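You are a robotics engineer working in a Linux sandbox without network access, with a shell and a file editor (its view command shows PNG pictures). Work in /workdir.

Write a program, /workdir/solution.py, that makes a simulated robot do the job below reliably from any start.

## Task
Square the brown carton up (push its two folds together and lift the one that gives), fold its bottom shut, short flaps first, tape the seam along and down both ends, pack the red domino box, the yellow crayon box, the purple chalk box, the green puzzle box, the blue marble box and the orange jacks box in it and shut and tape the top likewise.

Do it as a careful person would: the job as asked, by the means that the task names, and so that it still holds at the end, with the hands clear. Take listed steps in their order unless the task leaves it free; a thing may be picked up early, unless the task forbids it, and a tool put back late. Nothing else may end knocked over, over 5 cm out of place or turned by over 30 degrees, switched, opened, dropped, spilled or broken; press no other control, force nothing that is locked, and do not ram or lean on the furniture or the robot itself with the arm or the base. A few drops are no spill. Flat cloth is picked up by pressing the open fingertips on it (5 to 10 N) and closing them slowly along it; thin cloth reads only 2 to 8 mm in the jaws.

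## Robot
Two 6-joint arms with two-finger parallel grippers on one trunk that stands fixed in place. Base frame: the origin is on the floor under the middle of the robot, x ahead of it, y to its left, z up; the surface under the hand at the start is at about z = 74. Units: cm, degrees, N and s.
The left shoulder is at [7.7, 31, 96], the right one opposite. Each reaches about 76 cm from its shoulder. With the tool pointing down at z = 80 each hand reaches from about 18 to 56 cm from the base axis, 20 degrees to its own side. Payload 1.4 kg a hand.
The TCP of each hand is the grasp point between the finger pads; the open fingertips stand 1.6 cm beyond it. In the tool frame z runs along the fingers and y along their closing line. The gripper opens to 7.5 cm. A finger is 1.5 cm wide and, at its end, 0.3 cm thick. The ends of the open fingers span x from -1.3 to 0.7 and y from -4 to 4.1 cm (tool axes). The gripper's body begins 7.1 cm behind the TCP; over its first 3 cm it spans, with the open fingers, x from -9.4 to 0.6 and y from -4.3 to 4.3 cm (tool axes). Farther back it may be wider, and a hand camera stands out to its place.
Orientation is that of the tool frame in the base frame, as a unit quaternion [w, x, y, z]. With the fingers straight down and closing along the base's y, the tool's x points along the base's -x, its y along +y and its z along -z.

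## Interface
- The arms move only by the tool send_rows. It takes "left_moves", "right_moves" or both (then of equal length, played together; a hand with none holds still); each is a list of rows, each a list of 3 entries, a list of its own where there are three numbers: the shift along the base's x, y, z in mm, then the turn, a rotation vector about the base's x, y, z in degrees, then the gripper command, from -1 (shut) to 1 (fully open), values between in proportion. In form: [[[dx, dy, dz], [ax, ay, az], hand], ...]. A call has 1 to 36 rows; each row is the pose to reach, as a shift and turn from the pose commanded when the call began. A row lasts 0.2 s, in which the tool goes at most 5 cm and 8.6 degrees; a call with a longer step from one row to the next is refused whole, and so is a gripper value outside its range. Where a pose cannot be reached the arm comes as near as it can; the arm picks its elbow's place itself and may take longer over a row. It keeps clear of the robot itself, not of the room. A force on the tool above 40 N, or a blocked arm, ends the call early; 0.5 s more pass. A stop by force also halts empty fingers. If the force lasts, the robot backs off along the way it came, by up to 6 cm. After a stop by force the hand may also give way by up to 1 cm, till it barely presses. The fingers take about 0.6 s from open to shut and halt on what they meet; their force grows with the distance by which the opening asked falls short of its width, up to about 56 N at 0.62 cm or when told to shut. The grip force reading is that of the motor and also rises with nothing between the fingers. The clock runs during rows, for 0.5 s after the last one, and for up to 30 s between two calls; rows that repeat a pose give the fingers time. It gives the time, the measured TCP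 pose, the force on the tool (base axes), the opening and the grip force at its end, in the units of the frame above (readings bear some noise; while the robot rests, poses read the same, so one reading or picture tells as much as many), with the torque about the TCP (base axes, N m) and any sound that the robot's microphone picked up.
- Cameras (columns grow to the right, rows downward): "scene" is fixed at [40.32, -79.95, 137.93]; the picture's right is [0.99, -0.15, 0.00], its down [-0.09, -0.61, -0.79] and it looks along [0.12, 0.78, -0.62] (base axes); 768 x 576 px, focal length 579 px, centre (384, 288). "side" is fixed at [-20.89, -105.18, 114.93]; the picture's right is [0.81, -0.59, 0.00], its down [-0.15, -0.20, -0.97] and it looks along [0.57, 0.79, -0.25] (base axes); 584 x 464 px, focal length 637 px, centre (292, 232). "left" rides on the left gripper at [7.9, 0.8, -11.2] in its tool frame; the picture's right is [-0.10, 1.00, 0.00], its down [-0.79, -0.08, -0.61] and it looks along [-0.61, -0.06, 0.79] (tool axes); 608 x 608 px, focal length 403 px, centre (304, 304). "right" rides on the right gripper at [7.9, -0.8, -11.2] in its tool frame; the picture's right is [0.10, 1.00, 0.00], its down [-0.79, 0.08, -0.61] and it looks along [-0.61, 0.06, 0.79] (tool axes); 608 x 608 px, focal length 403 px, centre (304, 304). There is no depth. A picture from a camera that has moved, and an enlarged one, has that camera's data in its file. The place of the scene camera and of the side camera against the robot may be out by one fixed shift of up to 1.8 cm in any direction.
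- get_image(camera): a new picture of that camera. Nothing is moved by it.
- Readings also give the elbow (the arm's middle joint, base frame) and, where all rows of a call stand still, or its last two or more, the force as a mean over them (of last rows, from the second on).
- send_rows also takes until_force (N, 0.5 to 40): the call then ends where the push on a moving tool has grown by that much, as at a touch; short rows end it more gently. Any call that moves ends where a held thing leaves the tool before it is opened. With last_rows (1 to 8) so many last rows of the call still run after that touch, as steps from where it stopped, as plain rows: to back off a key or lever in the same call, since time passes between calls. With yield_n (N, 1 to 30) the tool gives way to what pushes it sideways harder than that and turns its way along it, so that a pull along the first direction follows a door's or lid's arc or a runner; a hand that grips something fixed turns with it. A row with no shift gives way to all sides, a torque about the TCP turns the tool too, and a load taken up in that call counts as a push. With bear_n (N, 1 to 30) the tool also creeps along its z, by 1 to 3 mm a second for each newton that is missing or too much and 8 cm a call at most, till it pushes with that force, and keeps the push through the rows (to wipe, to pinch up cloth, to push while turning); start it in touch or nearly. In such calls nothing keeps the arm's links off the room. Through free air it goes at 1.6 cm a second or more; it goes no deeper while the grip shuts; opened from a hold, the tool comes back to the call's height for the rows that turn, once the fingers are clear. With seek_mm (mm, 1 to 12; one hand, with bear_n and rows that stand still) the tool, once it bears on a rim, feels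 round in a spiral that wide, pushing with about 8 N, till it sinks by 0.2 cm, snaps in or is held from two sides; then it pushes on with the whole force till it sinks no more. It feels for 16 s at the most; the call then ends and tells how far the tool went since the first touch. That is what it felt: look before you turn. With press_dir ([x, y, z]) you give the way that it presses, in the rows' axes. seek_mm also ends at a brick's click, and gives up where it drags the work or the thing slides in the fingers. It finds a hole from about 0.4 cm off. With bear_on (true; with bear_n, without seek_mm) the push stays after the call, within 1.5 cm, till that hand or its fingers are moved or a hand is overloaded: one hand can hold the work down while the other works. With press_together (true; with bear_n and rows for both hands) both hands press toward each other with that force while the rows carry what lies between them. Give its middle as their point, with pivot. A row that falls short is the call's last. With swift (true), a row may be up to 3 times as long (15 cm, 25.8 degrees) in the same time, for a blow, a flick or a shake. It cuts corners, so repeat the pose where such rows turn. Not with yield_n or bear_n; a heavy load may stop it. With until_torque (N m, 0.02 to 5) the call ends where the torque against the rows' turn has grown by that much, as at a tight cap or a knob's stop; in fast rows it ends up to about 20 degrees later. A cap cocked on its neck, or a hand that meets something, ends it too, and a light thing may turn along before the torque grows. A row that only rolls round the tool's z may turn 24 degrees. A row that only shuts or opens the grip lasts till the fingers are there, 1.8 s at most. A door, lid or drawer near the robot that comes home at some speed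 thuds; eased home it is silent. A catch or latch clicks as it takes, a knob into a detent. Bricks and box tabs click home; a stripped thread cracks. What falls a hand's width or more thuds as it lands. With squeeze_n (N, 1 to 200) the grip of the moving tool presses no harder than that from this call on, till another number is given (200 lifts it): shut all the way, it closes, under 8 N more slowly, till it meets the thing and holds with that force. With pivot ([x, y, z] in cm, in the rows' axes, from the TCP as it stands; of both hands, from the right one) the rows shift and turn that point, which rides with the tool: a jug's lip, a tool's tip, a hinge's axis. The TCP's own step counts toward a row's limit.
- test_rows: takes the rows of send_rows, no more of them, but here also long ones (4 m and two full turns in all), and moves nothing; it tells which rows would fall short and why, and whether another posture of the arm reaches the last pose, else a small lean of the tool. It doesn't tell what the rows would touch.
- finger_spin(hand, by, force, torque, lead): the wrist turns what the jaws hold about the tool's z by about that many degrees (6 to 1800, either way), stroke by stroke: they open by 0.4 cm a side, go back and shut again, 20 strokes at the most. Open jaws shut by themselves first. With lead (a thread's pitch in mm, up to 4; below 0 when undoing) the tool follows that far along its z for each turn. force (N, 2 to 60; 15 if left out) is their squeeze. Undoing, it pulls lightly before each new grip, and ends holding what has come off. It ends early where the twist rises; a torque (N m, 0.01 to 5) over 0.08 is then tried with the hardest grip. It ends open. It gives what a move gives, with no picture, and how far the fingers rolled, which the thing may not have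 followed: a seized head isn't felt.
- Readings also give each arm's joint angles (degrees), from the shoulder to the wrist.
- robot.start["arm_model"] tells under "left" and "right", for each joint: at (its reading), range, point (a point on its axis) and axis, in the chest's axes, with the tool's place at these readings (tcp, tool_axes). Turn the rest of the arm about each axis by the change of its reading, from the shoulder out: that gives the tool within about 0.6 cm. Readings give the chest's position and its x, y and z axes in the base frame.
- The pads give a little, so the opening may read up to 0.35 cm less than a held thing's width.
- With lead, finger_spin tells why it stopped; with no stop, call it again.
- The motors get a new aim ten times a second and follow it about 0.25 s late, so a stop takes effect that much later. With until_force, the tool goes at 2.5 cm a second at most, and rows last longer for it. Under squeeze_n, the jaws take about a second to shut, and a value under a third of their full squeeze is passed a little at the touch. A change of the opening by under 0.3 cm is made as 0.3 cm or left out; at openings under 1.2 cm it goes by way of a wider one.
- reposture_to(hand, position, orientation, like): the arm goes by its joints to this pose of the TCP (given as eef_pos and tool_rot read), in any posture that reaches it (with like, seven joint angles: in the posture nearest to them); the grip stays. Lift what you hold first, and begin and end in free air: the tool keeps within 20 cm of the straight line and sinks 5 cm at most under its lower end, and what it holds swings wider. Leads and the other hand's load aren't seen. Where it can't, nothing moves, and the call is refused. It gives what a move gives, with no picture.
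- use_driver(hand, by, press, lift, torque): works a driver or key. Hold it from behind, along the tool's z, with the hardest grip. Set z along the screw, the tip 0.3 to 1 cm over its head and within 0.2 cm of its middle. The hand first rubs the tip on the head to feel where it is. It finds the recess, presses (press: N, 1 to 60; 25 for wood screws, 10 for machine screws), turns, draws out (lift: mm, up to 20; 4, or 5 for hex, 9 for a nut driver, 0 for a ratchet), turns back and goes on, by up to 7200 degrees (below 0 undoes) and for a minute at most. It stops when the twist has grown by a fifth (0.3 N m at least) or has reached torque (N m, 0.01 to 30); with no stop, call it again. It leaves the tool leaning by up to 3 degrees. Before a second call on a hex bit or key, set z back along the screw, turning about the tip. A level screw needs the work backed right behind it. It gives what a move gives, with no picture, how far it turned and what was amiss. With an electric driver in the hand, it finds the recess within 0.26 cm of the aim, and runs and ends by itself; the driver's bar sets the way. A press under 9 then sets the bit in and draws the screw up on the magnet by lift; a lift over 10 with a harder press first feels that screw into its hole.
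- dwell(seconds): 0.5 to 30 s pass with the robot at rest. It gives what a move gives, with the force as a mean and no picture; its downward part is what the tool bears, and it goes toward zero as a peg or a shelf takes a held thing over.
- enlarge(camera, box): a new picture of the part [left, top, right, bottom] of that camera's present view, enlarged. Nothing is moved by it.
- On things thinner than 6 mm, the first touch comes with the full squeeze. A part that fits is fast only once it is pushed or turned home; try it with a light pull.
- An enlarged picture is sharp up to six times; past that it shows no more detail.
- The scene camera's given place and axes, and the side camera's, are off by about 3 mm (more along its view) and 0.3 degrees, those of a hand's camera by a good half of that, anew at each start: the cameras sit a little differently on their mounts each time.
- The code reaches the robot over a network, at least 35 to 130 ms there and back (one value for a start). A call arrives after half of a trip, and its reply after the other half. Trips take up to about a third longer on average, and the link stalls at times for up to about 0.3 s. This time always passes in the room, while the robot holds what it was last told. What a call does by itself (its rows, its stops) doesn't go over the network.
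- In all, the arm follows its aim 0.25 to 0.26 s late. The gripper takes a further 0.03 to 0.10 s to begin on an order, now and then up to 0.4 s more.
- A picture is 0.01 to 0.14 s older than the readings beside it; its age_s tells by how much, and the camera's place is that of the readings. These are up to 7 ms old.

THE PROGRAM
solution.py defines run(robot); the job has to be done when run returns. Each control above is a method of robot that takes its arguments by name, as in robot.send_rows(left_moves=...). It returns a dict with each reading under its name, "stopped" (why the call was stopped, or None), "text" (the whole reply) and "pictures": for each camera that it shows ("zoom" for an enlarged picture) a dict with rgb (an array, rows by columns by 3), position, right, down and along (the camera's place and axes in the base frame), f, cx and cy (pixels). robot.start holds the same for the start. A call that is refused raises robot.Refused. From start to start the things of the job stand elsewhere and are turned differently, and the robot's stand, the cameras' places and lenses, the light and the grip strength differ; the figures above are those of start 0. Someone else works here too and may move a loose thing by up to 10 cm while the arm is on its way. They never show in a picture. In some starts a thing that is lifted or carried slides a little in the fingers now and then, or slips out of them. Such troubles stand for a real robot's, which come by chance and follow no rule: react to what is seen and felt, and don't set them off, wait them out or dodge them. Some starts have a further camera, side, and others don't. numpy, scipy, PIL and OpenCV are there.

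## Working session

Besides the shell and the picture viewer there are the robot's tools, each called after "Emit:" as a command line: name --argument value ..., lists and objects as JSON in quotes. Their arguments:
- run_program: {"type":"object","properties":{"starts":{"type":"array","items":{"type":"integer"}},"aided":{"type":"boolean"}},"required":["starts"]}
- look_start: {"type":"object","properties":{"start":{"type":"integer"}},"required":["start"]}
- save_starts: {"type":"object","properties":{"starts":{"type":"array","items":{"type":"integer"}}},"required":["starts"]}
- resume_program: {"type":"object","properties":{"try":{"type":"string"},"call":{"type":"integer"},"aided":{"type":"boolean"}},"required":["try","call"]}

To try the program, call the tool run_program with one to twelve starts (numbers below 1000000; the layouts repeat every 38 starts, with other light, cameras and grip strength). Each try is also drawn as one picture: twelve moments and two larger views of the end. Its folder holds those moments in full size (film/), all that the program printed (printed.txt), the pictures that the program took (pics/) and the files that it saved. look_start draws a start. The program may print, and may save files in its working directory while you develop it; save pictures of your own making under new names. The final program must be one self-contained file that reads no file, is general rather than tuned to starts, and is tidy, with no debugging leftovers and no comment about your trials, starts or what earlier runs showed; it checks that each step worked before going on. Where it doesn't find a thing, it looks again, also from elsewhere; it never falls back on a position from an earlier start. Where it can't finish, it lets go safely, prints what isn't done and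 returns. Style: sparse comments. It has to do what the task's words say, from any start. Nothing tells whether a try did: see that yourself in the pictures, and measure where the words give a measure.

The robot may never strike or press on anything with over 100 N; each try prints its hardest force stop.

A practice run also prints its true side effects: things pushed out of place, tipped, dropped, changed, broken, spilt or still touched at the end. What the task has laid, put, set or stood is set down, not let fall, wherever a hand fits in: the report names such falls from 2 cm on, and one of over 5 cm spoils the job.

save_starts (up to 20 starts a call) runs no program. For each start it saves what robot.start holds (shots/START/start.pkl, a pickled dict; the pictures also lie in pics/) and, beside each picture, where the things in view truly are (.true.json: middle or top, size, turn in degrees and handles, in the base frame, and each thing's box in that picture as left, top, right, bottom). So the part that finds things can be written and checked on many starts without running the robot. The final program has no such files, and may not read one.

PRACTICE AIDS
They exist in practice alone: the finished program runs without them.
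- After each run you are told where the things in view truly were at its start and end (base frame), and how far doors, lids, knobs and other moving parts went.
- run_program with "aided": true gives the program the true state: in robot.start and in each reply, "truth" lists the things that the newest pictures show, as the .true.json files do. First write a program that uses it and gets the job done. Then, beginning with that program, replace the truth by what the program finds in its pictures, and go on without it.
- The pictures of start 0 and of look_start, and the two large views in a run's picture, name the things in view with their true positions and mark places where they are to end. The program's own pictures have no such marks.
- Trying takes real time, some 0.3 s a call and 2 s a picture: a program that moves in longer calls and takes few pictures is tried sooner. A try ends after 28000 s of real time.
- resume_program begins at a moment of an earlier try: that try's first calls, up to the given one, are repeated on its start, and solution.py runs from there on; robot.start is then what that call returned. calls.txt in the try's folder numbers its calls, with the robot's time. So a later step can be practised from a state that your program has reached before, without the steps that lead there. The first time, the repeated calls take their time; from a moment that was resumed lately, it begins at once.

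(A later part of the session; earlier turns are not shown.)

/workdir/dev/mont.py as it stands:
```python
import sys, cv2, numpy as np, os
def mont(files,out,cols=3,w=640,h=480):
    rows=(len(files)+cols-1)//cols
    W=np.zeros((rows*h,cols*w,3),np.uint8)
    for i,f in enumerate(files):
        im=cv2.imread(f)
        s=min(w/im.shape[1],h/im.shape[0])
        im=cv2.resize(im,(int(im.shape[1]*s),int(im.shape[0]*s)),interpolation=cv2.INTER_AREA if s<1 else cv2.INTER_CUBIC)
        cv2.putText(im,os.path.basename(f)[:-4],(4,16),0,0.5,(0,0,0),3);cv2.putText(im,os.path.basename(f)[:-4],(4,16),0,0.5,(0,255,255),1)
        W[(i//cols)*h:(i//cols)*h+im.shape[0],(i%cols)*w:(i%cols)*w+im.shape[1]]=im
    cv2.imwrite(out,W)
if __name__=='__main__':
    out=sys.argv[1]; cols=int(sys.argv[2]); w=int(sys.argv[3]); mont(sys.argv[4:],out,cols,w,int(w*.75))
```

```bash
cd /workdir; cat src2/i_job.py; cat exp/dev2.py exp/f2.py
```

```text
# ---------------------------------------------------------------- the job

UNKNOWN = (None,) * 4


def both(function, *args, **options):
    return {h: function(h, *args, **options) for h in HANDS}


def each(value):
    return {h: value for h in HANDS}


class Job(Gunner):
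    """The steps of the job."""

    def make_room(self):
        """Chooses the place to work at, and clears it and the carton's way there."""
        edge = max(next((x for x in range(10, 50) if self.table.inset([(x, y, TABLE)]) > 0), 32) for y in (-8, -20))
        self.spot = vec(np.clip(edge + 11, 43, 49), -13)
        start, end = self.where("carton"), placed(*(self.spot - (0, 11)), -90)
        self.zones = [block((-22.5, 22.5), (-14, 14), (-1, 9), None, blend(start, end, t)) for t in np.linspace(0, 1, 5)]
        self.zones.append(block((-16.5, 20), (-14.5, 14.5), (-1, 9), None, placed(*self.spot, -90)))
        self.stage_gun()
        for name in sorted(TOYS, key=lambda n: self.where(n)[0, 3]):
            rim = apply(self.where(name), self.things[name][0].rows[:, 0])
            if any(zone.outside(rim).min() < 0 for zone in self.zones):
                self.move_toy(name, lambda: self.waiting_places(name))
        self.zones = self.zones[-2:]

    def waiting_places(self, name):
        places = self.free_places(name, np.arange(24, 66, 3), np.arange(-4, 42, 3), (-60, -20, 20, 90), self.zones)
        base = self.bot.arm["left"].base
        places.sort(key=lambda p: max(45, np.linalg.norm(p[1][:3, 3] - base)) / 8 - min(p[0], 4.5) + abs(p[1][1, 0]))
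        return [T for room, T in places[:60] if room > 1]

    def see_sleeve(self, guess, angles, reach):
        """Finds the carton on its long wall, and the angle of its end walls; the guess is for the lower wall's middle."""
        def attempt(views, angle, T, reach):
            return locate(views, carton(0, angle), T @ pose((WIDE * cosd(angle), 0, 0)), reach, 2 * reach)

        self.bot.stand_back(apply(guess, carton(0).corners[::3]))
        views = [self.bot.view("scene", guess[:3, 3] + 6 * Z, 30)]
        seen = max((attempt(views, a, guess, reach) for a in angles), key=lambda s: s.merit)
        for step in (6, 3, 1):
            wall = seen.shape.wall
            T = seen.T @ pose((-WIDE * cosd(wall), 0, 0))
            others = [attempt(views, a, T, 0.5) for a in (wall - step, wall + step) if a > 1]
            seen = max([seen] + others, key=lambda s: s.merit)
        self.things["carton"] = seen.shape, seen.T
        if not seen.sure:
            self.see_carton([carton(0, a) for a in (2, 25, 50, 70, 90, 110)], reach=4, free=HANDS)
        return self.things["carton"][0].wall

    def square(self):
        """Holds the left fold, and lifts the right one up and over, far enough for the creases to take."""
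        bot, beyond = self.bot, 138
        for _ in range(4):
            shape, T = self.things["carton"]
            wall = self.see_sleeve(T @ pose((-WIDE * cosd(shape.wall), 0, 0)), (2, 25, 50, 70, 90), 3)
            if abs(wall - 90) <= 5:
                return
            if wall < 8:
                self.things["carton"] = FLAT, self.where("carton")
                self.slide(self.spot - (0, 11), within=(2.5, 5))
            elif wall > 50:
                beyond += 1.2 * (90 - wall)
            self.raise_fold(beyond)
        raise Failure("the carton does not stay square")

    def raise_fold(self, beyond):
        bot, (shape, T) = self.bot, self.things["carton"]
        C = T @ pose((-WIDE * cosd(shape.wall), 0, 0))
        u, v = C[:3, 0], C[:3, 1]

        def finger(x, z, lean):
            return reaching(apply(C, (x, 0, z)), aim(leaning(u, lean), -v))

        def fold_at(angle, lean=28):
            deep = np.interp(angle, (2, 30), (0, 1))
            T = finger(LONG + 2 * WIDE * cosd(angle) + 0.5 * deep + slack, floor + 2 * WIDE * sind(angle), lean)
            return shifted(T, T[:3, 2] * (0.3 + 1.2 * deep))

        slack = floor = 0.0
        flat = shape.wall < 8
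        bot.jaws(left=0, right=0, rows=2)
        self.approach(left=finger(-12.5, 6, 36), right=finger(28.5, 6, 28) if flat else shifted(fold_at(shape.wall), 3 * (u + Z)))
        bot.move(left=finger(-12.5, 1.2, 36), right=finger(28.5, 1.2, 28) if flat else shifted(fold_at(shape.wall), 2 * u), step=1.5)
        bot.settle(*HANDS)
        if flat:
            bot.move(left=finger(-12.5, 0, 36), right=finger(28.5, 0, 28), push=each(-3 * Z), rows=3)
            floor, low = bot.miss("right")[2], bot.miss("left")[2]
            bot.move(right=finger(28.5, floor + 0.3, 28), push={"right": 0 * Z}, rows=2)
            bot.settle("right", within=0.15)
            bot.move(left=finger(-11, low, 36), right=finger(26, floor + 0.3, 28), rows=4,
                     push={"left": 4 * u - 3 * Z, "right": -4 * u})
            bot.press(left=9 * u - 3 * Z, right=-9 * u)
            stay, slack = bot.miss("left") @ u, bot.miss("right") @ u
            expect(abs(slack - stay) < 3, "the fingers have missed the carton's folds")
            bot.move(left=finger(stay - 11, low, 36), right=finger(26 + slack, floor + 2.8, 28), step=0.7)
            bot.press(left=27 * u - 3 * Z, right=-27 * u, rows=10)
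        else:
            stay = low = 0.0
            bot.move(left=finger(-12.5, 0, 36), push={"left": -3 * Z}, rows=3)
            bot.move(left=finger(-11, 0, 36), right=fold_at(shape.wall), rows=4)
        for angle, force in ((20, 22), (30, 14), (45, 8), (60, 4), (75, 2), (88, 2)):
            if angle > shape.wall:
                bot.move(right=fold_at(angle), push={"left": force * u - 3 * Z, "right": -force * u}, step=1.0)
                expect(np.linalg.norm(bot.miss("right")) < 4, "the fold does not rise")
        bot.move(right=fold_at(97, 45), left=finger(stay - 11, low, 42), push={"right": -2 * u - 2 * Z}, step=1)
        bot.press(right=-1.5 * u - 9 * Z)
        bot.move(left=[finger(-13, 1, 42), finger(-18, 5, 42), finger(-27, 10, 42)], push={"left": 0 * Z})
        for angle, lean, force in ((110, 40, 8), (122, 30, 6), (beyond, 20, 6)):
            bot.move(right=fold_at(min(angle, beyond), lean), push={"right": -u - force * Z}, step=1.0)
        bot.robot.dwell(seconds=6)
        bot.move(right=[fold_at(a, 25) for a in (125, 110, 95) if a < beyond], push={"right": -2 * Z}, step=1.5)
        bot.move(right=[shifted(fold_at(80, 25), 2 * u + Z), shifted(fold_at(80, 25), 5 * (u + Z))], push={"right": 0 * Z})
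        self.things["carton"] = carton(0), shifted(C, -3 * u)

    def tumble(self, pivot, shape, pivot_height, place):
        """Pinches the end walls at a point off their middle and lifts, so that the carton swings under it."""
        bot, T = self.bot, self.where("carton")
        start, u = apply(T, pivot), T[:3, 0]

        def pinch(hand, centre, u, out):
            s, v = bot.arm[hand].side, np.cross(Z, u)
            R = aim(leaning(s * u, 45), -v * cosd(15) + (s * u + Z) * sind(15) * sind(45))
            return reaching(centre - s * u * (LONG + 0.3 + out), R, vec(0.7, 0, 1.6))

        def squeeze(u):
            return {"left": 4 * u, "right": -4 * u}

        bot.jaws(left=0, right=0, rows=2)
        self.approach(**both(pinch, start + 4 * Z, u, 4))
        bot.move(**both(pinch, start, u, 1.5))
        bot.settle(*HANDS, within=0.15)
        bot.move(**both(pinch, start, u, 0), push=squeeze(u), rows=5)
        out = (bot.miss("right") - bot.miss("left")) @ u / 2
        expect(abs(out) < 1.5, "the fingers have missed the carton's end walls")
        high = TABLE + np.linalg.norm((self.things["carton"][0].corners - pivot)[:, 1:], axis=1).max() + 2
        bot.move(**both(pinch, start, u, out), rows=2)
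        bot.move(**both(pinch, vec(*start[:2], high), u, out), step=0.7)
        bot.move(**both(pinch, vec(*place, high), -Y, out), push=squeeze(-Y), step=1, rows=8)
        end = vec(*place, TABLE + pivot_height - 0.4)
        bot.move(**both(pinch, end, -Y, out), step=0.6)
        bot.move(**both(pinch, end, -Y, 2), push=each(0 * Z), rows=6)
        bot.move(**both(pinch, end + 3 * Z, -Y, 6))
        before = self.things["carton"][0]
        self.see_carton([shape, before], placed(*place, -90), 4, 8, HANDS)
        expect(self.things["carton"][0] is shape, "the carton has not turned over")

    def stand(self):
        shape = self.things["carton"][0]
        self.tumble(vec(0, -3.6, shape.middle), carton(-90), carton(-90).middle + 3.6, self.spot)

    def upper(self, flaps):
        """The standing carton's shape, with these angles of the flaps that are up."""
        if self.things["carton"][0].roll < 0:
            return carton(-90, 90, flaps, OPEN)
        return carton(90, 90, SHUT, flaps)

    def hinges(self):
        shape, T = self.things["carton"]
        return shifted(T, (shape.middle + HINGE - 0.1) * Z)

    def fold_short_flaps(self, most):
        bot, B = self.bot, self.hinges()
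        u = B[:3, 0]

        def inward(hand, angle):
            return bot.arm[hand].side * u * cosd(angle) - Z * sind(angle)

        def on_flap(hand, angle, off=0.5, radius=5.8):
            s = bot.arm[hand].side
            p = apply(B, (-s * LONG, 0, -BOARD)) + radius * inward(hand, angle - 90) - off * inward(hand, angle)
            return reaching(p, aim(leaning(s * u, np.interp(angle, (0, 45, 90, 135), (56, 40, 32, 22))), -s * u))

        bot.jaws(left=5, right=5, rows=2)
        self.approach(**both(on_flap, 0, 4))
        bot.settle(*HANDS)
        bot.move(**both(on_flap, 0))
        force = 2.0
        for angle in [*range(12, most, 16), most]:
            bot.move(**both(on_flap, angle), push={h: force * inward(h, angle) for h in HANDS}, step=1)
            lags = [-bot.miss(h) @ inward(h, angle) for h in HANDS]
            force = np.clip(force + 1.5 * np.mean(lags) + 0.3, 1, 8)
        bot.move(**{h: [on_flap(h, 90), on_flap(h, 60)] for h in HANDS}, push=each(0 * Z), step=1.5)
        bot.move(**both(on_flap, 30, 2, 9))
        expect(max(lags) < 2.5, "the short flaps do not fold")
        self.see_carton([self.upper((0, 65, 0, 65)), self.upper(OPEN)], reach=2)

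    def fold_far_flap(self):
        """Both hands pinch it at its root and turn it in; the right hand ends pressing it down."""
        bot, B = self.bot, self.hinges()
        u, v = B[:3, 0], B[:3, 1]

        def pinch(hand, angle, radius, x=5.8, lean=32, beyond=0.0, back=0.0, off=0.0, tilt=None):
            s = bot.arm[hand].side
            R = rot(u, angle if tilt is None else tilt) @ aim(leaning(s * u, lean), -s * u)
            p = apply(B, (-s * x, WIDE + beyond, 0)) + rot(u, angle) @ (radius * Z + off * v)
            return reaching(p - back * R[:, 2], R)

        def end_grip(angle, back=0.0):
            return pinch("left", angle, 5.5, x=8.2, lean=74, back=back)

        def pin(angle, off):
            return pinch("right", angle, 5.5, x=1.5, lean=45, off=off, tilt=5)

        bot.jaws(left=6, right=6)
        bot.move(**both(pinch, 15, 10.5, beyond=2.2))
        bot.settle(*HANDS)
        bot.move(**both(pinch, 15, 5, beyond=1), step=1.2)
        bot.move(**both(pinch, 15, 1.3), step=1)
        bot.settle(*HANDS, tries=1)
        bot.move(**both(pinch, 15, 0.8), opening=each(1.5), rows=6)
        bot.jaws(left=0, right=0, squeeze=25, rows=5)
        expect(all(0.1 < bot.width(h) < 1.2 for h in HANDS), "the fingers have missed the far flap")
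        bot.move(**both(pinch, 51, 0.8), push=each(-2.5 * Z), turn=3)
        bot.move(left=bot.goal("left"), opening={"left": 2}, push={"left": 0 * Z, "right": -5 * Z}, rows=3)
        bot.move(left=[pinch("left", 51, 4, x=7.5, lean=45), end_grip(51)], step=1.2, turn=5)
        bot.settle("left", tries=1)
        bot.jaws(left=0, rows=5)
        expect(0.1 < bot.width("left") < 1.2, "the fingers have missed the far flap's end")
        bot.press(left=-6 * Z, right=0 * Z)
        bot.jaws(right=2)
        bot.move(right=pinch("right", 51, 0.8, back=10), step=1.5)
        bot.move(left=end_grip(74), push={"left": -7 * Z}, turn=2.5)
        bot.jaws(right=0)
        bot.move(right=[shifted(bot.goal("right"), 3 * Z), pin(73, 4)])
        bot.settle("right")
        bot.move(right=pin(73, 0.3), step=1)
        bot.press(right=-13 * Z - 1.5 * v, left=0 * Z)
        bot.move(left=shifted(end_grip(74), 1.1 * Z), opening={"left": 3}, rows=5)
        bot.move(left=shifted(end_grip(74, 5), 1.1 * Z), step=1.2)
        bot.move(right=pin(90, 0.3), push={"right": -17 * Z}, step=0.5)
        bot.move(left=shifted(end_grip(74, 5), 9 * Z))
        expect(abs(bot.miss("right")[2]) < 1.3, "the far flap is not down")
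        self.see_carton([self.upper((0, 90, 90, 90)), self.upper((90, 90, 0, 90))], reach=2)

    def fold_near_flap(self):
        """The left hand pushes it over, and ends pressing on both long flaps."""
        bot, B = self.bot, self.hinges()
        u, v, arm = B[:3, 0], B[:3, 1], bot.arm["left"]
        pinned, drift, more = bot.miss("right") @ v, 0.0, 0.0

        def on_flap(angle, off=0.0):
            R = rot(u, np.interp(angle, (0, 90), (20, 0))) @ aim(leaning(u, 40), -u)
            arm.tip = vec(0.5, -1.8 * np.sign(R[:, 1] @ v), 1.6)
            return reaching(apply(B, (-3, drift - WIDE, 0)) + rot(u, -angle) @ (5.9 * Z - (0.4 + off) * v), R, arm.tip)

        bot.jaws(left=3.6)
        bot.travel("left", shifted(on_flap(0, 1.5), 5 * Z))
        bot.settle("left")
        bot.move(left=on_flap(0, 1.5), step=1.5)
        for angle, force in ((0, 1), (10, 3.5), (20, 5.5), (32, 6.5), (45, 7.5), (60, 8.5), (75, 9.5), (90, 11)):
            way = rot(u, -angle) @ v
            push = (force + more) * way
            bot.move(left=on_flap(angle), push={"left": push, "right": -19 * Z - v * (push @ v)}, step=1, rows=3)
            drift = bot.miss("right") @ v - pinned
            more = np.clip(more - 1.5 * (bot.tip("left") - apply(on_flap(angle), arm.tip)) @ way, -1, 5)
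        arm.tip = FINGERTIP
        bot.press(left=-24 * Z, right=-3 * Z)
        bot.move(right=shifted(bot.goal("right"), 5 * Z + 3 * u), push={"right": 0 * Z}, step=1)
        expect(abs(bot.tip("left")[2] - B[2, 3] - 0.7) < 1.3, "the long flaps are not down")
        self.see_carton([self.upper(SHUT)], reach=2, free=["right"])

    def hold_down(self, x):
        """The left hand presses on the seam, this far from its middle."""
        bot, B = self.bot, self.hinges()
        T = reaching(apply(B, (x, 0, 0.4)), aim(leaning(B[:3, 0], 40), -B[:3, 0]), vec(0.5, 0, 1.6))
        if np.any(bot.arm["left"].push):
            bot.move(left=shifted(bot.goal("left"), 2 * Z), push={"left": 0 * Z}, step=0.6)
        else:
            bot.jaws(left=3.6, rows=2)
            self.approach(left=shifted(T, 5 * Z))
        bot.move(left=shifted(T, 2.2 * Z))
        bot.move(left=T, push={"left": -12 * Z}, step=0.6)

    def tape_half(self):
        bot = self.bot
        first = bool(np.any(bot.arm["left"].push))
        self.pick_gun()
        if not first:
            self.hold_down(-8.5)
        self.strip(self.hinges(), lambda: self.hold_down(-8.5) if first else None)
        bot.move(left=shifted(bot.goal("left"), 4 * Z), push={"left": 0 * Z}, step=1)
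        self.feel_grip("right")
        self.put("right", self.gun_rest, 5.5)
        self.see_gun()
        self.see_carton([self.upper(SHUT)], reach=2, free=HANDS)

    def fold_and_tape(self, most):
        self.slide(self.spot)
        self.fold_short_flaps(most)
        self.fold_far_flap()
        self.fold_near_flap()
        self.tape_half()
        self.slide(self.spot, turn=180)
        self.tape_half()

    def turn_over(self):
        lying, upright = carton(-180, 90, SHUT, OPEN), carton(90, 90, SHUT, OPEN)
        self.tumble(vec(0, -5.0, self.things["carton"][0].middle + 0.8), lying, lying.middle + 5.0, self.spot + (2, 0))
        self.tumble(vec(0, -3.6, lying.middle), upright, upright.middle + 3.6, self.spot - (1, 5))

# ---- development helpers
import json, pickle, time, os, traceback
np.set_printoptions(precision=2, suppress=True, linewidth=200)
_LOG = open('log.txt', 'a'); DRY = False; _J = [None]; _N = [0]; _T = {}; _T0 = time.time()
def log(*a):
    print(*a, file=_LOG, flush=True)
def origin(skip=()):
    fs = [f for f in traceback.extract_stack() if f.filename.endswith('solution.py') and not f.name.startswith(('_', '<', 'origin')) and f.name not in skip]
    return '>'.join(f'{f.name}:{f.lineno}' for f in fs[-2:])
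class Counter:
    def __init__(self, robot, n=0):
        self._r, self.n, self.start, self.Refused = robot, n, robot.start, robot.Refused
    def __getattr__(self, name):
        f = getattr(self._r, name)
        def g(**k):
            self.n += 1; r = f(**k)
            if r.get('truth') and r.get('pictures'): _T.update({t['name']: dict(t, n=self.n) for t in r['truth']})
            return r
        return g
class _P(pickle.Pickler):
    def persistent_id(self, o):
        if isinstance(o, type) and globals().get(o.__name__) is o and o.__module__ == Bot.__module__: return o.__name__
        if isinstance(o, Counter): return 'robot'
class _U(pickle.Unpickler):
    def persistent_load(self, k): return self.robot if k == 'robot' else globals()[k]
def checkpoint(j, name):
    if DRY: log('#', name); return
    with open(name + '.ck', 'wb') as f: _P(f).dump((j.bot.robot.n, _N[0], j))
    log(f'CHECKPOINT {name} call {j.bot.robot.n} t {j.bot.last["clock"]} real {time.time()-_T0:.0f}')
def begin(robot, ck=None):
    rob = Counter(robot)
    if ck is None: _J[0] = Job(rob)
    else:
        u = _U(open('/workdir/runs/' + ck + '.ck', 'rb')); u.robot = rob; rob.n, _N[0], _J[0] = u.load()
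    return _J[0]
def fresh(): return {k: t for k, t in _T.items() if t['n'] >= _J[0].bot.robot.n - 3}
def flaps(T): return {''.join(w[0] for w in k.split()[2:]): t['now'] for k, t in T.items() if k.startswith('brown carton') and 'now' in t}
def cshort(T=None):
    T = fresh() if T is None else T; f = flaps(T); c = T.get('brown carton'); w = f.get('lw', f.get('rw', 180 - f['bw'] if 'bw' in f else None))
    return (f"{c['centre']} yaw {c['yaw']} tilt {c['tilt']}" if c else '-') + f' wall {w} ' + ' '.join(f'{k}={v:.0f}' for k, v in sorted(f.items()) if k.endswith('f') and abs(v) > 2)
def keep(v, tag):
    _N[0] += 1; name = f's{_N[0]:03d}_{tag}_{v.camera}'; cv2.imwrite(name + '.png', v.raw[..., ::-1]); j = _J[0]
    with open(name + '.pk', 'wb') as f: _P(f).dump(dict(T=v.T, f=v.f, c=v.centre, free=np.packbits(v.free > .5), gains=j.bot.gains.get(v.camera), things={k: t for k, t in j.things.items()}, truth=fresh(), camera=v.camera))
_view = Bot.view
def _viewed(self, camera, around=None, radius=0.0, picture=None):
    picture = picture or self.picture(camera, around, radius); v = _view(self, camera, picture=picture); v.raw = picture['rgb']
    if not DRY: keep(v, origin(('view', 'glance', 'sweep', 'snap')).split('>')[-1].split(':')[0])
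    return v
Bot.view = _viewed
def snap(tag='', cam='side', around=None, r=24):
    j = _J[0]; b = j.bot
    if DRY: return
    if cam not in b.robot.start['pictures'] and cam == 'side' and not hasattr(b, 'side'): cam = 'scene'
    around = j.where('carton')[:3, 3] + 11 * Z if around is None else np.asarray(around, float)
    if cam == 'side':
        if not hasattr(b, 'side'): b.side = b.robot.start['pictures']['side']
        old, b.scene = b.scene, b.side; whole = View(b.side, camera_pose(b.side)); b.scene = old
        H, W = whole.free.shape; s = whole.f * r / np.linalg.norm(around - whole.T[:3, 3]); uv = whole.project(around)
        p = b.robot.enlarge(camera='side', box=[int(c) for c in (max(0, uv[0] - s * 4 / 3), max(0, uv[1] - s), min(W, uv[0] + s * 4 / 3), min(H, uv[1] + s))])['pictures']['zoom']
    else: p = b.picture(cam, around, r)
    _N[0] += 1; cv2.imwrite(f's{_N[0]:03d}_{tag}_snap.png', p['rgb'][..., ::-1]); log('  TRUE', tag, cshort())
def brief(tag, hands=HANDS):
    b = _J[0].bot; log(f"  {tag} " + ' | '.join(f"{h[0]} {b.tip(h).round(1)} e{b.miss(h).round(1)} w{b.width(h)}" for h in hands))
def show(T): return f'({T[0,3]:.1f},{T[1,3]:.1f},{yaw_of(T):.0f})'
_send = Bot.send
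def _sent(self, rows, opening=None, **o):
    why = _send(self, rows, opening, **o)
    if why: log('  !! STOP', origin(('play', 'move', 'press', 'settle', 'travel')), why[:130])
    return why
Bot.send = _sent
_play = Bot.play
def _played(self, poses, push=None, **o):
    for h, path in poses.items():
        ms = [self.arm[h].ik(T) for T in path]; i = int(np.argmin([m[1] for m in ms]))
        if ms[i][1] < -1: log('  !! REACH', origin(('play', 'move', 'press', 'settle')), h, path[i][:3, 3], ms[i][0].round(0), round(ms[i][1], 1))
    return _play(self, poses, push, **o)
Bot.play = _played
_see = Lookout.see_carton
def _seen(self, shapes=None, guess=None, *a, **k):
    g = self.where('carton') if guess is None else guess; views = _see(self, shapes, guess, *a, **k); sh, T = self.things['carton']
    if not DRY:
        s = Sighting(views, sh, T, (.2,)); log(f'  see {origin(("see_carton",))} {show(g)}->{show(T)} r{sh.roll} w{sh.wall} n{s.count} sh{s.share:.2f} sc{s.score:.2f} v{len(views)} |', cshort())
    return views
Lookout.see_carton = _seen
_adjust = adjust
def adjust(bot, fits, T):
    U, m = _adjust(bot, fits, T); log('  cal', ''.join(v.camera[0] for v, _ in fits), m.round(0).astype(int), show(U), bot.arm['left'].offset.round(1), bot.arm['right'].offset.round(1)); return U, m
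def true_of(name):
    return next((t for k, t in _T.items() if k.startswith(name if name != 'gun' else 'red tape gun') and (name == 'gun' or k.endswith('box'))), None)
def report(j):
    out = []
    for k, (s, T) in j.things.items():
        t = true_of(k) if k in TOYS or k == 'gun' else None
        if t and k == 'gun': T = T @ pose((-4.0, -.8, 0))
        out.append(f'{k}{show(T)}' + (f'e{(T[:2,3]-t["centre"][:2]).round(1)}{wrap(yaw_of(T)-t["yaw"],180):.0f}' if t else ''))
    log('  ', ' '.join(out))
_Failure_init = Failure.__init__
def _failing(self, *a):
    _Failure_init(self, *a); log('  !! FAIL', origin(('expect', 'play', 'move', 'press', 'settle')), str(a[0])[:100] if a else '')
Failure.__init__ = _failing
def run(robot):
    try: main(robot)
    except Exception as e:
        log('ABORT', repr(e)[:200], [(f.name, f.lineno) for f in traceback.extract_tb(e.__traceback__)][1:])
        if not DRY and 'carton' in _J[0].things: snap('abort', r=30)
def main(robot):
    j=begin(robot); j.calibrate(); j.survey(); report(j); checkpoint(j,'survey')
    j.make_room(); report(j); checkpoint(j,'room')
    j.square(); checkpoint(j,'square'); j.stand(); checkpoint(j,'stand')
    j.slide(j.spot); j.fold_short_flaps(120); checkpoint(j,'short'); j.fold_far_flap(); checkpoint(j,'far'); j.fold_near_flap(); checkpoint(j,'near')
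    j.tape_half(); checkpoint(j,'half'); j.slide(j.spot,turn=180); checkpoint(j,'turned'); j.tape_half(); checkpoint(j,'taped')
    j.turn_over(); checkpoint(j,'upright')
```

```bash
cd /workdir; cat dev/dry.py; cat dev/V.py; cat l.sh v.sh
```

```text
"""Dry run with a toy renderer. usage: dry.py start[,start...] [-v] [-f (skip calibration)]"""
import sys, os, pickle, runpy, numpy as np, glob, json, cv2, colorsys, time
from scipy.spatial.transform import Rotation as Ro
os.environ['OMP_NUM_THREADS']='1'; cv2.setNumThreads(1)
def one(s):
    os.makedirs(f'/tmp/dry/{s}',exist_ok=True); os.chdir(f'/tmp/dry/{s}'); open('log.txt','w').close()
    G={'__name__':'solution'}; exec(compile(open('/workdir/solution.py').read(),'/workdir/solution.py','exec'),G); g=type('g',(),G); G['DRY']=True
    pose,placed,apply,inv=G['pose'],G['placed'],G['apply'],G['inv']; log=G['log']
    W=pickle.load(open('/workdir/dev/worlds.pkl','rb'))[s]
    world={k:({'carton':G['FLAT'],'gun':G['GUN'],'sign':G['SIGN']}.get(k) or G['toy'](k,G['TOYS'][k]),T) for k,T in W.items() if k!='table'}
    table=G['Shape']([G['block']((0,70),(-62,62),(-2,0),'table')],50),W['table']
    def rgb(c):
        if c in ('black','white'): return np.full(3,.1 if c=='black' else .8)
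        h,_,lo,hi=G['COLOURS'][c]; return np.array(colorsys.hsv_to_rgb(h%360/360,(lo+min(hi,.95))/2,.65))
    def render(p,T,f,c):
        H,Wd=p['rgb'].shape[:2]; im=np.full((H,Wd,3),(110,100,92),'u1'); faces=[]; j=G['_J'][0]
        things={**(j.things if hasattr(j,'gun_home') else world),**SHOWN,**{n:(sh,j.bot.goal(h)@inv(j.bot.arm[h].grip)) for h,(n,sh) in j.held.items()}}
        for name,(sh,U) in [('table',table),*things.items()]:
            for part in sh.parts:
                P=apply(inv(T)@U,part.corners); n=len(P)//2
                for k,idx in enumerate([[i,(i+1)%n,n+(i+1)%n,n+i] for i in range(n)]+[list(range(n)),list(range(n,2*n))]):
                    nw=U[:3,:3]@part.normals[k]; Q=P[idx]
                    if (T[:3,:3].T@nw)@Q[0]<0:
                        C=[]
                        for a,b in zip(Q,np.roll(Q,-1,0)):
                            if a[2]>1: C.append(a)
                            if (a[2]>1)!=(b[2]>1): C.append(a+(b-a)*(1-a[2])/(b[2]-a[2]))
                        if len(C)>2: C=np.array(C); faces.append((1e5 if name=='table' else np.linalg.norm(Q.mean(0))-3*apply(U,part.corners[idx])[:,2].mean()*(sh is G['FLAT'] or name=='gun'),c+f*C[:,:2]/C[:,2:]-.5,rgb(part.colour)*(.8+.2*nw[2]+.13*nw[0]+.06*nw[1])))
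        for _,uv,col in sorted(faces,key=lambda t:-t[0]): cv2.fillConvexPoly(im,(uv*16).round().astype('i4'),(col*255).tolist(),cv2.LINE_AA,4)
        return dict(rgb=im,position=T[:3,3],right=T[:3,0],down=T[:3,1],along=T[:3,2],f=f,cx=c[0],cy=c[1])
    SHOWN={}
    class Mock:
        class Refused(Exception): pass
        def __init__(self): self.start=pickle.load(open(f'/workdir/shots/{s}/start.pkl','rb')); self.pics=self.start['pictures']; self.rows=self.calls=self.shots=0; self.M={}
        def rep(self):
            b=G['_J'][0].bot; r=dict(b.last,stopped=None,text=''); r.pop('pictures',None); self.calls+=1
            for h in G['HANDS']:
                a=b.arm[h]; T=a.nominal.fk(a.ik(a.goal)[0]); x,y,z,w=Ro.from_matrix(T[:3,:3]).as_quat(); r[h+'_eef_pos']=list(T[:3,3]); r[h+'_tool_rot']=[w,x,y,z]; r[h+'_gripper_width']=max(a.opening,getattr(G['_J'][0],'_w',{}).get(h,0))
            return r
        def send_rows(self,**k):
            for key in ('left_moves','right_moves'):
                if key in k:
                    R=k[key]; assert 1<=len(R)<=36; P=np.array([[0,0,0]]+[r[0] for r in R]); assert np.linalg.norm(np.diff(P,axis=0),axis=1).max()<=50
            self.rows+=len(R); return self.rep()
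        def dwell(self,**k): return self.rep()
        def get_image(self,camera):
            p=self.pics[camera]; T=G['camera_pose'](p); self.shots+=1
            if camera in G['HANDS']:
                b=G['_J'][0].bot; old,b.last=b.last,self.start; M=inv(b.reported(camera))@T; b.last=old; T=b.reported(camera)@M
            return {'pictures':{camera:render(p,T,p['f'],np.array([p['cx'],p['cy']]))}}
        def enlarge(self,camera,box):
            p=self.pics[camera]; H,Wd=p['rgb'].shape[:2]; assert 0<=box[0]<box[2]<=Wd and 0<=box[1]<box[3]<=H,box; k=Wd/(box[2]-box[0]); self.shots+=1
            return {'pictures':{'zoom':render(p,G['camera_pose'](p),p['f']*k,(np.array([p['cx'],p['cy']])-box[:2])*k)}}
    see=G['Lookout'].see_carton
    def seeing(self,shapes=None,guess=None,*a,**k):
        SHOWN['carton']=((shapes or [self.things['carton'][0]])[0],self.where('carton') if guess is None else guess); r=see(self,shapes,guess,*a,**k); self.things['carton']=SHOWN.pop('carton'); return r
    G['Lookout'].see_carton=seeing
    def sleeve(self,*a): return self.things['carton'][0].wall
    G['Job'].see_sleeve=sleeve
    take=G['Handler'].take
    def taking(self,hand,name,plan,squeeze,width,weight):
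        self._w={hand:width}; take(self,hand,name,plan,squeeze,width,weight); log('  took',hand,name,G['show'](self.bot.goal(hand)@inv(self.bot.arm[hand].grip)))
    G['Handler'].take=taking
    rel=G['Handler'].release
    def releasing(self,hand,T,*a): rel(self,hand,T,*a); self._w={}; log('  put',G['show'](T))
    G['Handler'].release=releasing
    hard=G['expect']
    def soft(c,msg):
        if not c and any(w in msg for w in ('reach','room','way','place','get a')): hard(c,msg)
    G['expect']=soft
    if '-f' in sys.argv:
        def cal(self):
            self.things.update(carton=world['carton'],sign=world['sign']); self.bot.stand_back(G['BENCH']); self.table_views=[self.glance('left',np.array([40.,5,74]),45)]
        G['Lookout'].calibrate=cal
        class S:
            def __init__(self,views,shape,T,*a,**k): self.shape,self.T,self.sure,self.merit,self.share,self.count,self.score,self.doubt=shape,T,True,1,1,99,1,0
        loc=G['locate']; G['locate']=lambda views,shape,T,*a,**k: S(views,shape,T) if hasattr(G['_J'][0],'gun_home') else loc(views,shape,T,*a,**k)
    cmd=G['Arm'].command; LEAD={}
    def command(self,T,push):
        U=cmd(self,T,push)
        if np.any(push): k=G['origin'](('play','move','press','settle','command')); LEAD[k]=max(LEAD.get(k,0),G['gap'](T,U)[0])
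        return U
    G['Arm'].command=command
    play=G['Bot'].play; EASE={}; eased=G['Linkage'].eased; last=[0]
    def easing(self,T,*a,**k):
        U=eased(self,T,*a,**k)
        if sys._getframe(2).f_code.co_name=='move' or sys._getframe(1).f_code.co_name=='move': last[0]=max(last[0],G['gap'](T,U)[1])
        return U
    G['Linkage'].eased=easing
    def playing(self,poses,push=None,**o):
        k=G['origin'](('play','move','press','settle','travel','playing')).split('>')[-1]
        if last[0]>4: EASE[k]=max(EASE.get(k,0),round(last[0]))
        last[0]=0; play(self,poses,push,**o)
        for h in poses:
            a=self.arm[h]; r=self.room(h,a.ik(a.goal)[0],but=('table','carton',*getattr(G['_J'][0],'_but',()))+(() if k.split(':')[0] not in ('take','put','release','draw_near','set_in') else tuple(self.obstacles)))
            if r<0: log('  !! ROOM',k,h,round(r,1))
    G['Bot'].play=playing
    m=Mock(); t0=time.time(); G['run'](m); L=open('log.txt').readlines(); seen=set(); out=''
    for l in L:
        if ('-v' in sys.argv or '!!' in l or 'ABORT' in l) and l[:34] not in seen: out+=l[:250]; seen.add(l[:34])
    return f'{s}: {time.time()-t0:.0f}s calls {m.calls} rows {m.rows} pics {m.shots} '+(str({k:round(v,1) for k,v in LEAD.items() if v>9}) if '-l' in sys.argv else '')+(str({k:v for k,v in EASE.items() if v>12}) if '-e' in sys.argv else '')+'\n'+out
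if __name__=='__main__':
    from multiprocessing import Pool
    S=range(38) if sys.argv[1]=='all' else [int(a) for a in sys.argv[1].split(',')]
    for o in Pool(2,maxtasksperchild=1).imap(one,S):
        if sys.argv[1]!='all' or o.count('\n')>1 or '{\'' in o: print(o,end='',flush=True)
import glob, pickle, json, os, sys, time
for _f in sorted(glob.glob('/workdir/src2/*.py')): exec(open(_f).read())
np.set_printoptions(precision=2, suppress=True, linewidth=200)
def save(name,im): cv2.imwrite('/workdir/pics/'+name+'.png',np.ascontiguousarray(im[...,::-1]))
def truths(s):
    T={}
    for f in glob.glob(f'/workdir/shots/{s}/pics/*.true.json'):
        d=json.load(open(f)); d=d if isinstance(d,list) else d.get('things',d)
        for t in d: T.setdefault(t['name'],t)
    return T
def flat_true(T):
    ref={'left wall':(-3.5,0),'back wall':(15,0),'right wall':(18.5,0),'front bottom flap':(0,-8.4),'front top flap':(0,8.4),'back bottom flap':(15,-8.4),'back top flap':(15,8.4),'left bottom flap':(-3.5,-8),'left top flap':(-3.5,8),'right bottom flap':(18.5,-8),'right top flap':(18.5,8)}
    A=np.array([v for k,v in ref.items() if 'brown carton '+k in T]); B=np.array([T['brown carton '+k]['centre'][:2] for k in ref if 'brown carton '+k in T])
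    a,b=A-A.mean(0),B-B.mean(0); yaw=atand((a[:,0]*b[:,1]-a[:,1]*b[:,0]).sum(),(a*b).sum()); R=rot(Z,yaw)
    return pose((*(B.mean(0)-R[:2,:2]@A.mean(0)),74),R)@pose((7.5,0,0))
class Fake:
    def __init__(self,start): self.start=start
def startbot(s): return Bot(Fake(pickle.load(open(f'/workdir/shots/{s}/start.pkl','rb'))))
def load(f):
    d=pickle.load(open(f[:-4]+'.pkl','rb')); p=d['pic']; p['rgb']=cv2.imread(f)[...,::-1].copy(); d['T']={t['name']:t for t in d.get('truth') or []}
    return p,d
def loadview(b,f):
    p,d=load(f); b.last=d['last']; v=b.view(f[:-4].split('_')[-1],picture=p); v.truth=d['T']; return v
def draw(v,items,k=1.0,mask=True,crop=None):
    im=cv2.resize((v.rgb*255*(.55+.45*v.free[...,None] if mask else 1)).astype('u1'),None,fx=k,fy=k,interpolation=cv2.INTER_CUBIC); allp=[]
    for sh,T in items:
        p,al,ac,out,_=sh.seen_from(apply(inv(T),v.T[:3,3])); allp.append(v.project(apply(T,p))*k)
        for a,b,o in zip(v.project(apply(T,p-.15*al))*k-.5,v.project(apply(T,p+.15*al))*k-.5,out):
            if np.abs(a).max()<5000 and np.abs(b).max()<5000: cv2.line(im,tuple((a*8).round().astype(int).tolist()),tuple((b*8).round().astype(int).tolist()),(255,0,255) if o else (0,255,0),1,cv2.LINE_AA,3)
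    if crop:
        P=np.vstack(allp); lo=np.maximum(P.min(0)-crop,0).astype(int); hi=np.maximum((P.max(0)+crop).astype(int),lo+5); im=im[lo[1]:hi[1],lo[0]:hi[0]]
    return im
def tile(ims,cols,w=None):
    if w: ims=[cv2.resize(i,None,fx=w/max(i.shape[:2]),fy=w/max(i.shape[:2]),interpolation=cv2.INTER_AREA) for i in ims if i.size]
    H=max(i.shape[0] for i in ims); W=max(i.shape[1] for i in ims); ims=[np.pad(i,((0,H-i.shape[0]),(0,W-i.shape[1]),(0,0))) for i in ims]; ims+=[ims[0]*0]*(-len(ims)%cols)
    return np.vstack([np.hstack(ims[i:i+cols]) for i in range(0,len(ims),cols)])
def calibrated(s):
    b=startbot(s); a,b.scene_error,b.G=pickle.load(open(f'/tmp/cal{s}.pkl','rb'))
    for h in a: b.arm[h].offset,b.arm[h].shift,b.arm[h].mount=a[h]
    return b
def jsonview(b,f,h,w=7.5):
    p=json.load(open(f[:-4]+'.json')); p['rgb']=cv2.imread(f)[...,::-1].copy()
    if h in HANDS:
        st=b.robot.start; b.last=st; M=inv(b.reported(h))@camera_pose(st['pictures'][h]); T=camera_pose(p)@inv(M); x,y,z,ww=Rotation.from_matrix(T[:3,:3]).as_quat()
        b.last={**st,h+'_eef_pos':T[:3,3],h+'_tool_rot':[ww,x,y,z],h+'_gripper_width':w}
    return b.view(h,picture=p)
def fitted(s):
    b=startbot(s); v=b.view('scene',picture=b.last['pictures']['scene']); v.T=pickle.load(open('/tmp/scenefits.pkl','rb'))[s]; return b,v
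class _U(pickle.Unpickler):
    def persistent_load(self, k): return None if k=='robot' else globals().get(k) or globals()['Lookout']
def kept(f):
    d=_U(open(f[:-4]+'.pk','rb')).load(); rgb=cv2.imread(f)[...,::-1].copy(); v=View(dict(rgb=rgb,f=d['f'],cx=d['c'][0],cy=d['c'][1]),d['T'])
    v.free=np.unpackbits(d['free'])[:rgb[...,0].size].reshape(rgb.shape[:2]).astype('f4'); v.develop(np.ones(3) if d['gains'] is None else d['gains']); v.things,v.truth,v.camera=d['things'],d['truth'],d['camera']; return v
def ck(name): return _U(open('/workdir/runs/'+name+'.ck','rb')).load()[2]
#!/bin/bash
cd /workdir; d=$(ls -d runs/* | tail -1); for f in ${d%%_*}_*/log.txt; do echo $f; grep -v "${1:-^$}" $f | cut -c1-230; done
#!/bin/bash
# usage: v.sh cols width [glob] [rundir]
cd /workdir; rm -f pics/a.png; d=${4:-$(ls -d runs/* | tail -1)}; python3 dev/mont.py pics/a.png $1 $2 $(ls $d/s${3:-*}.png) 2>/dev/null
```

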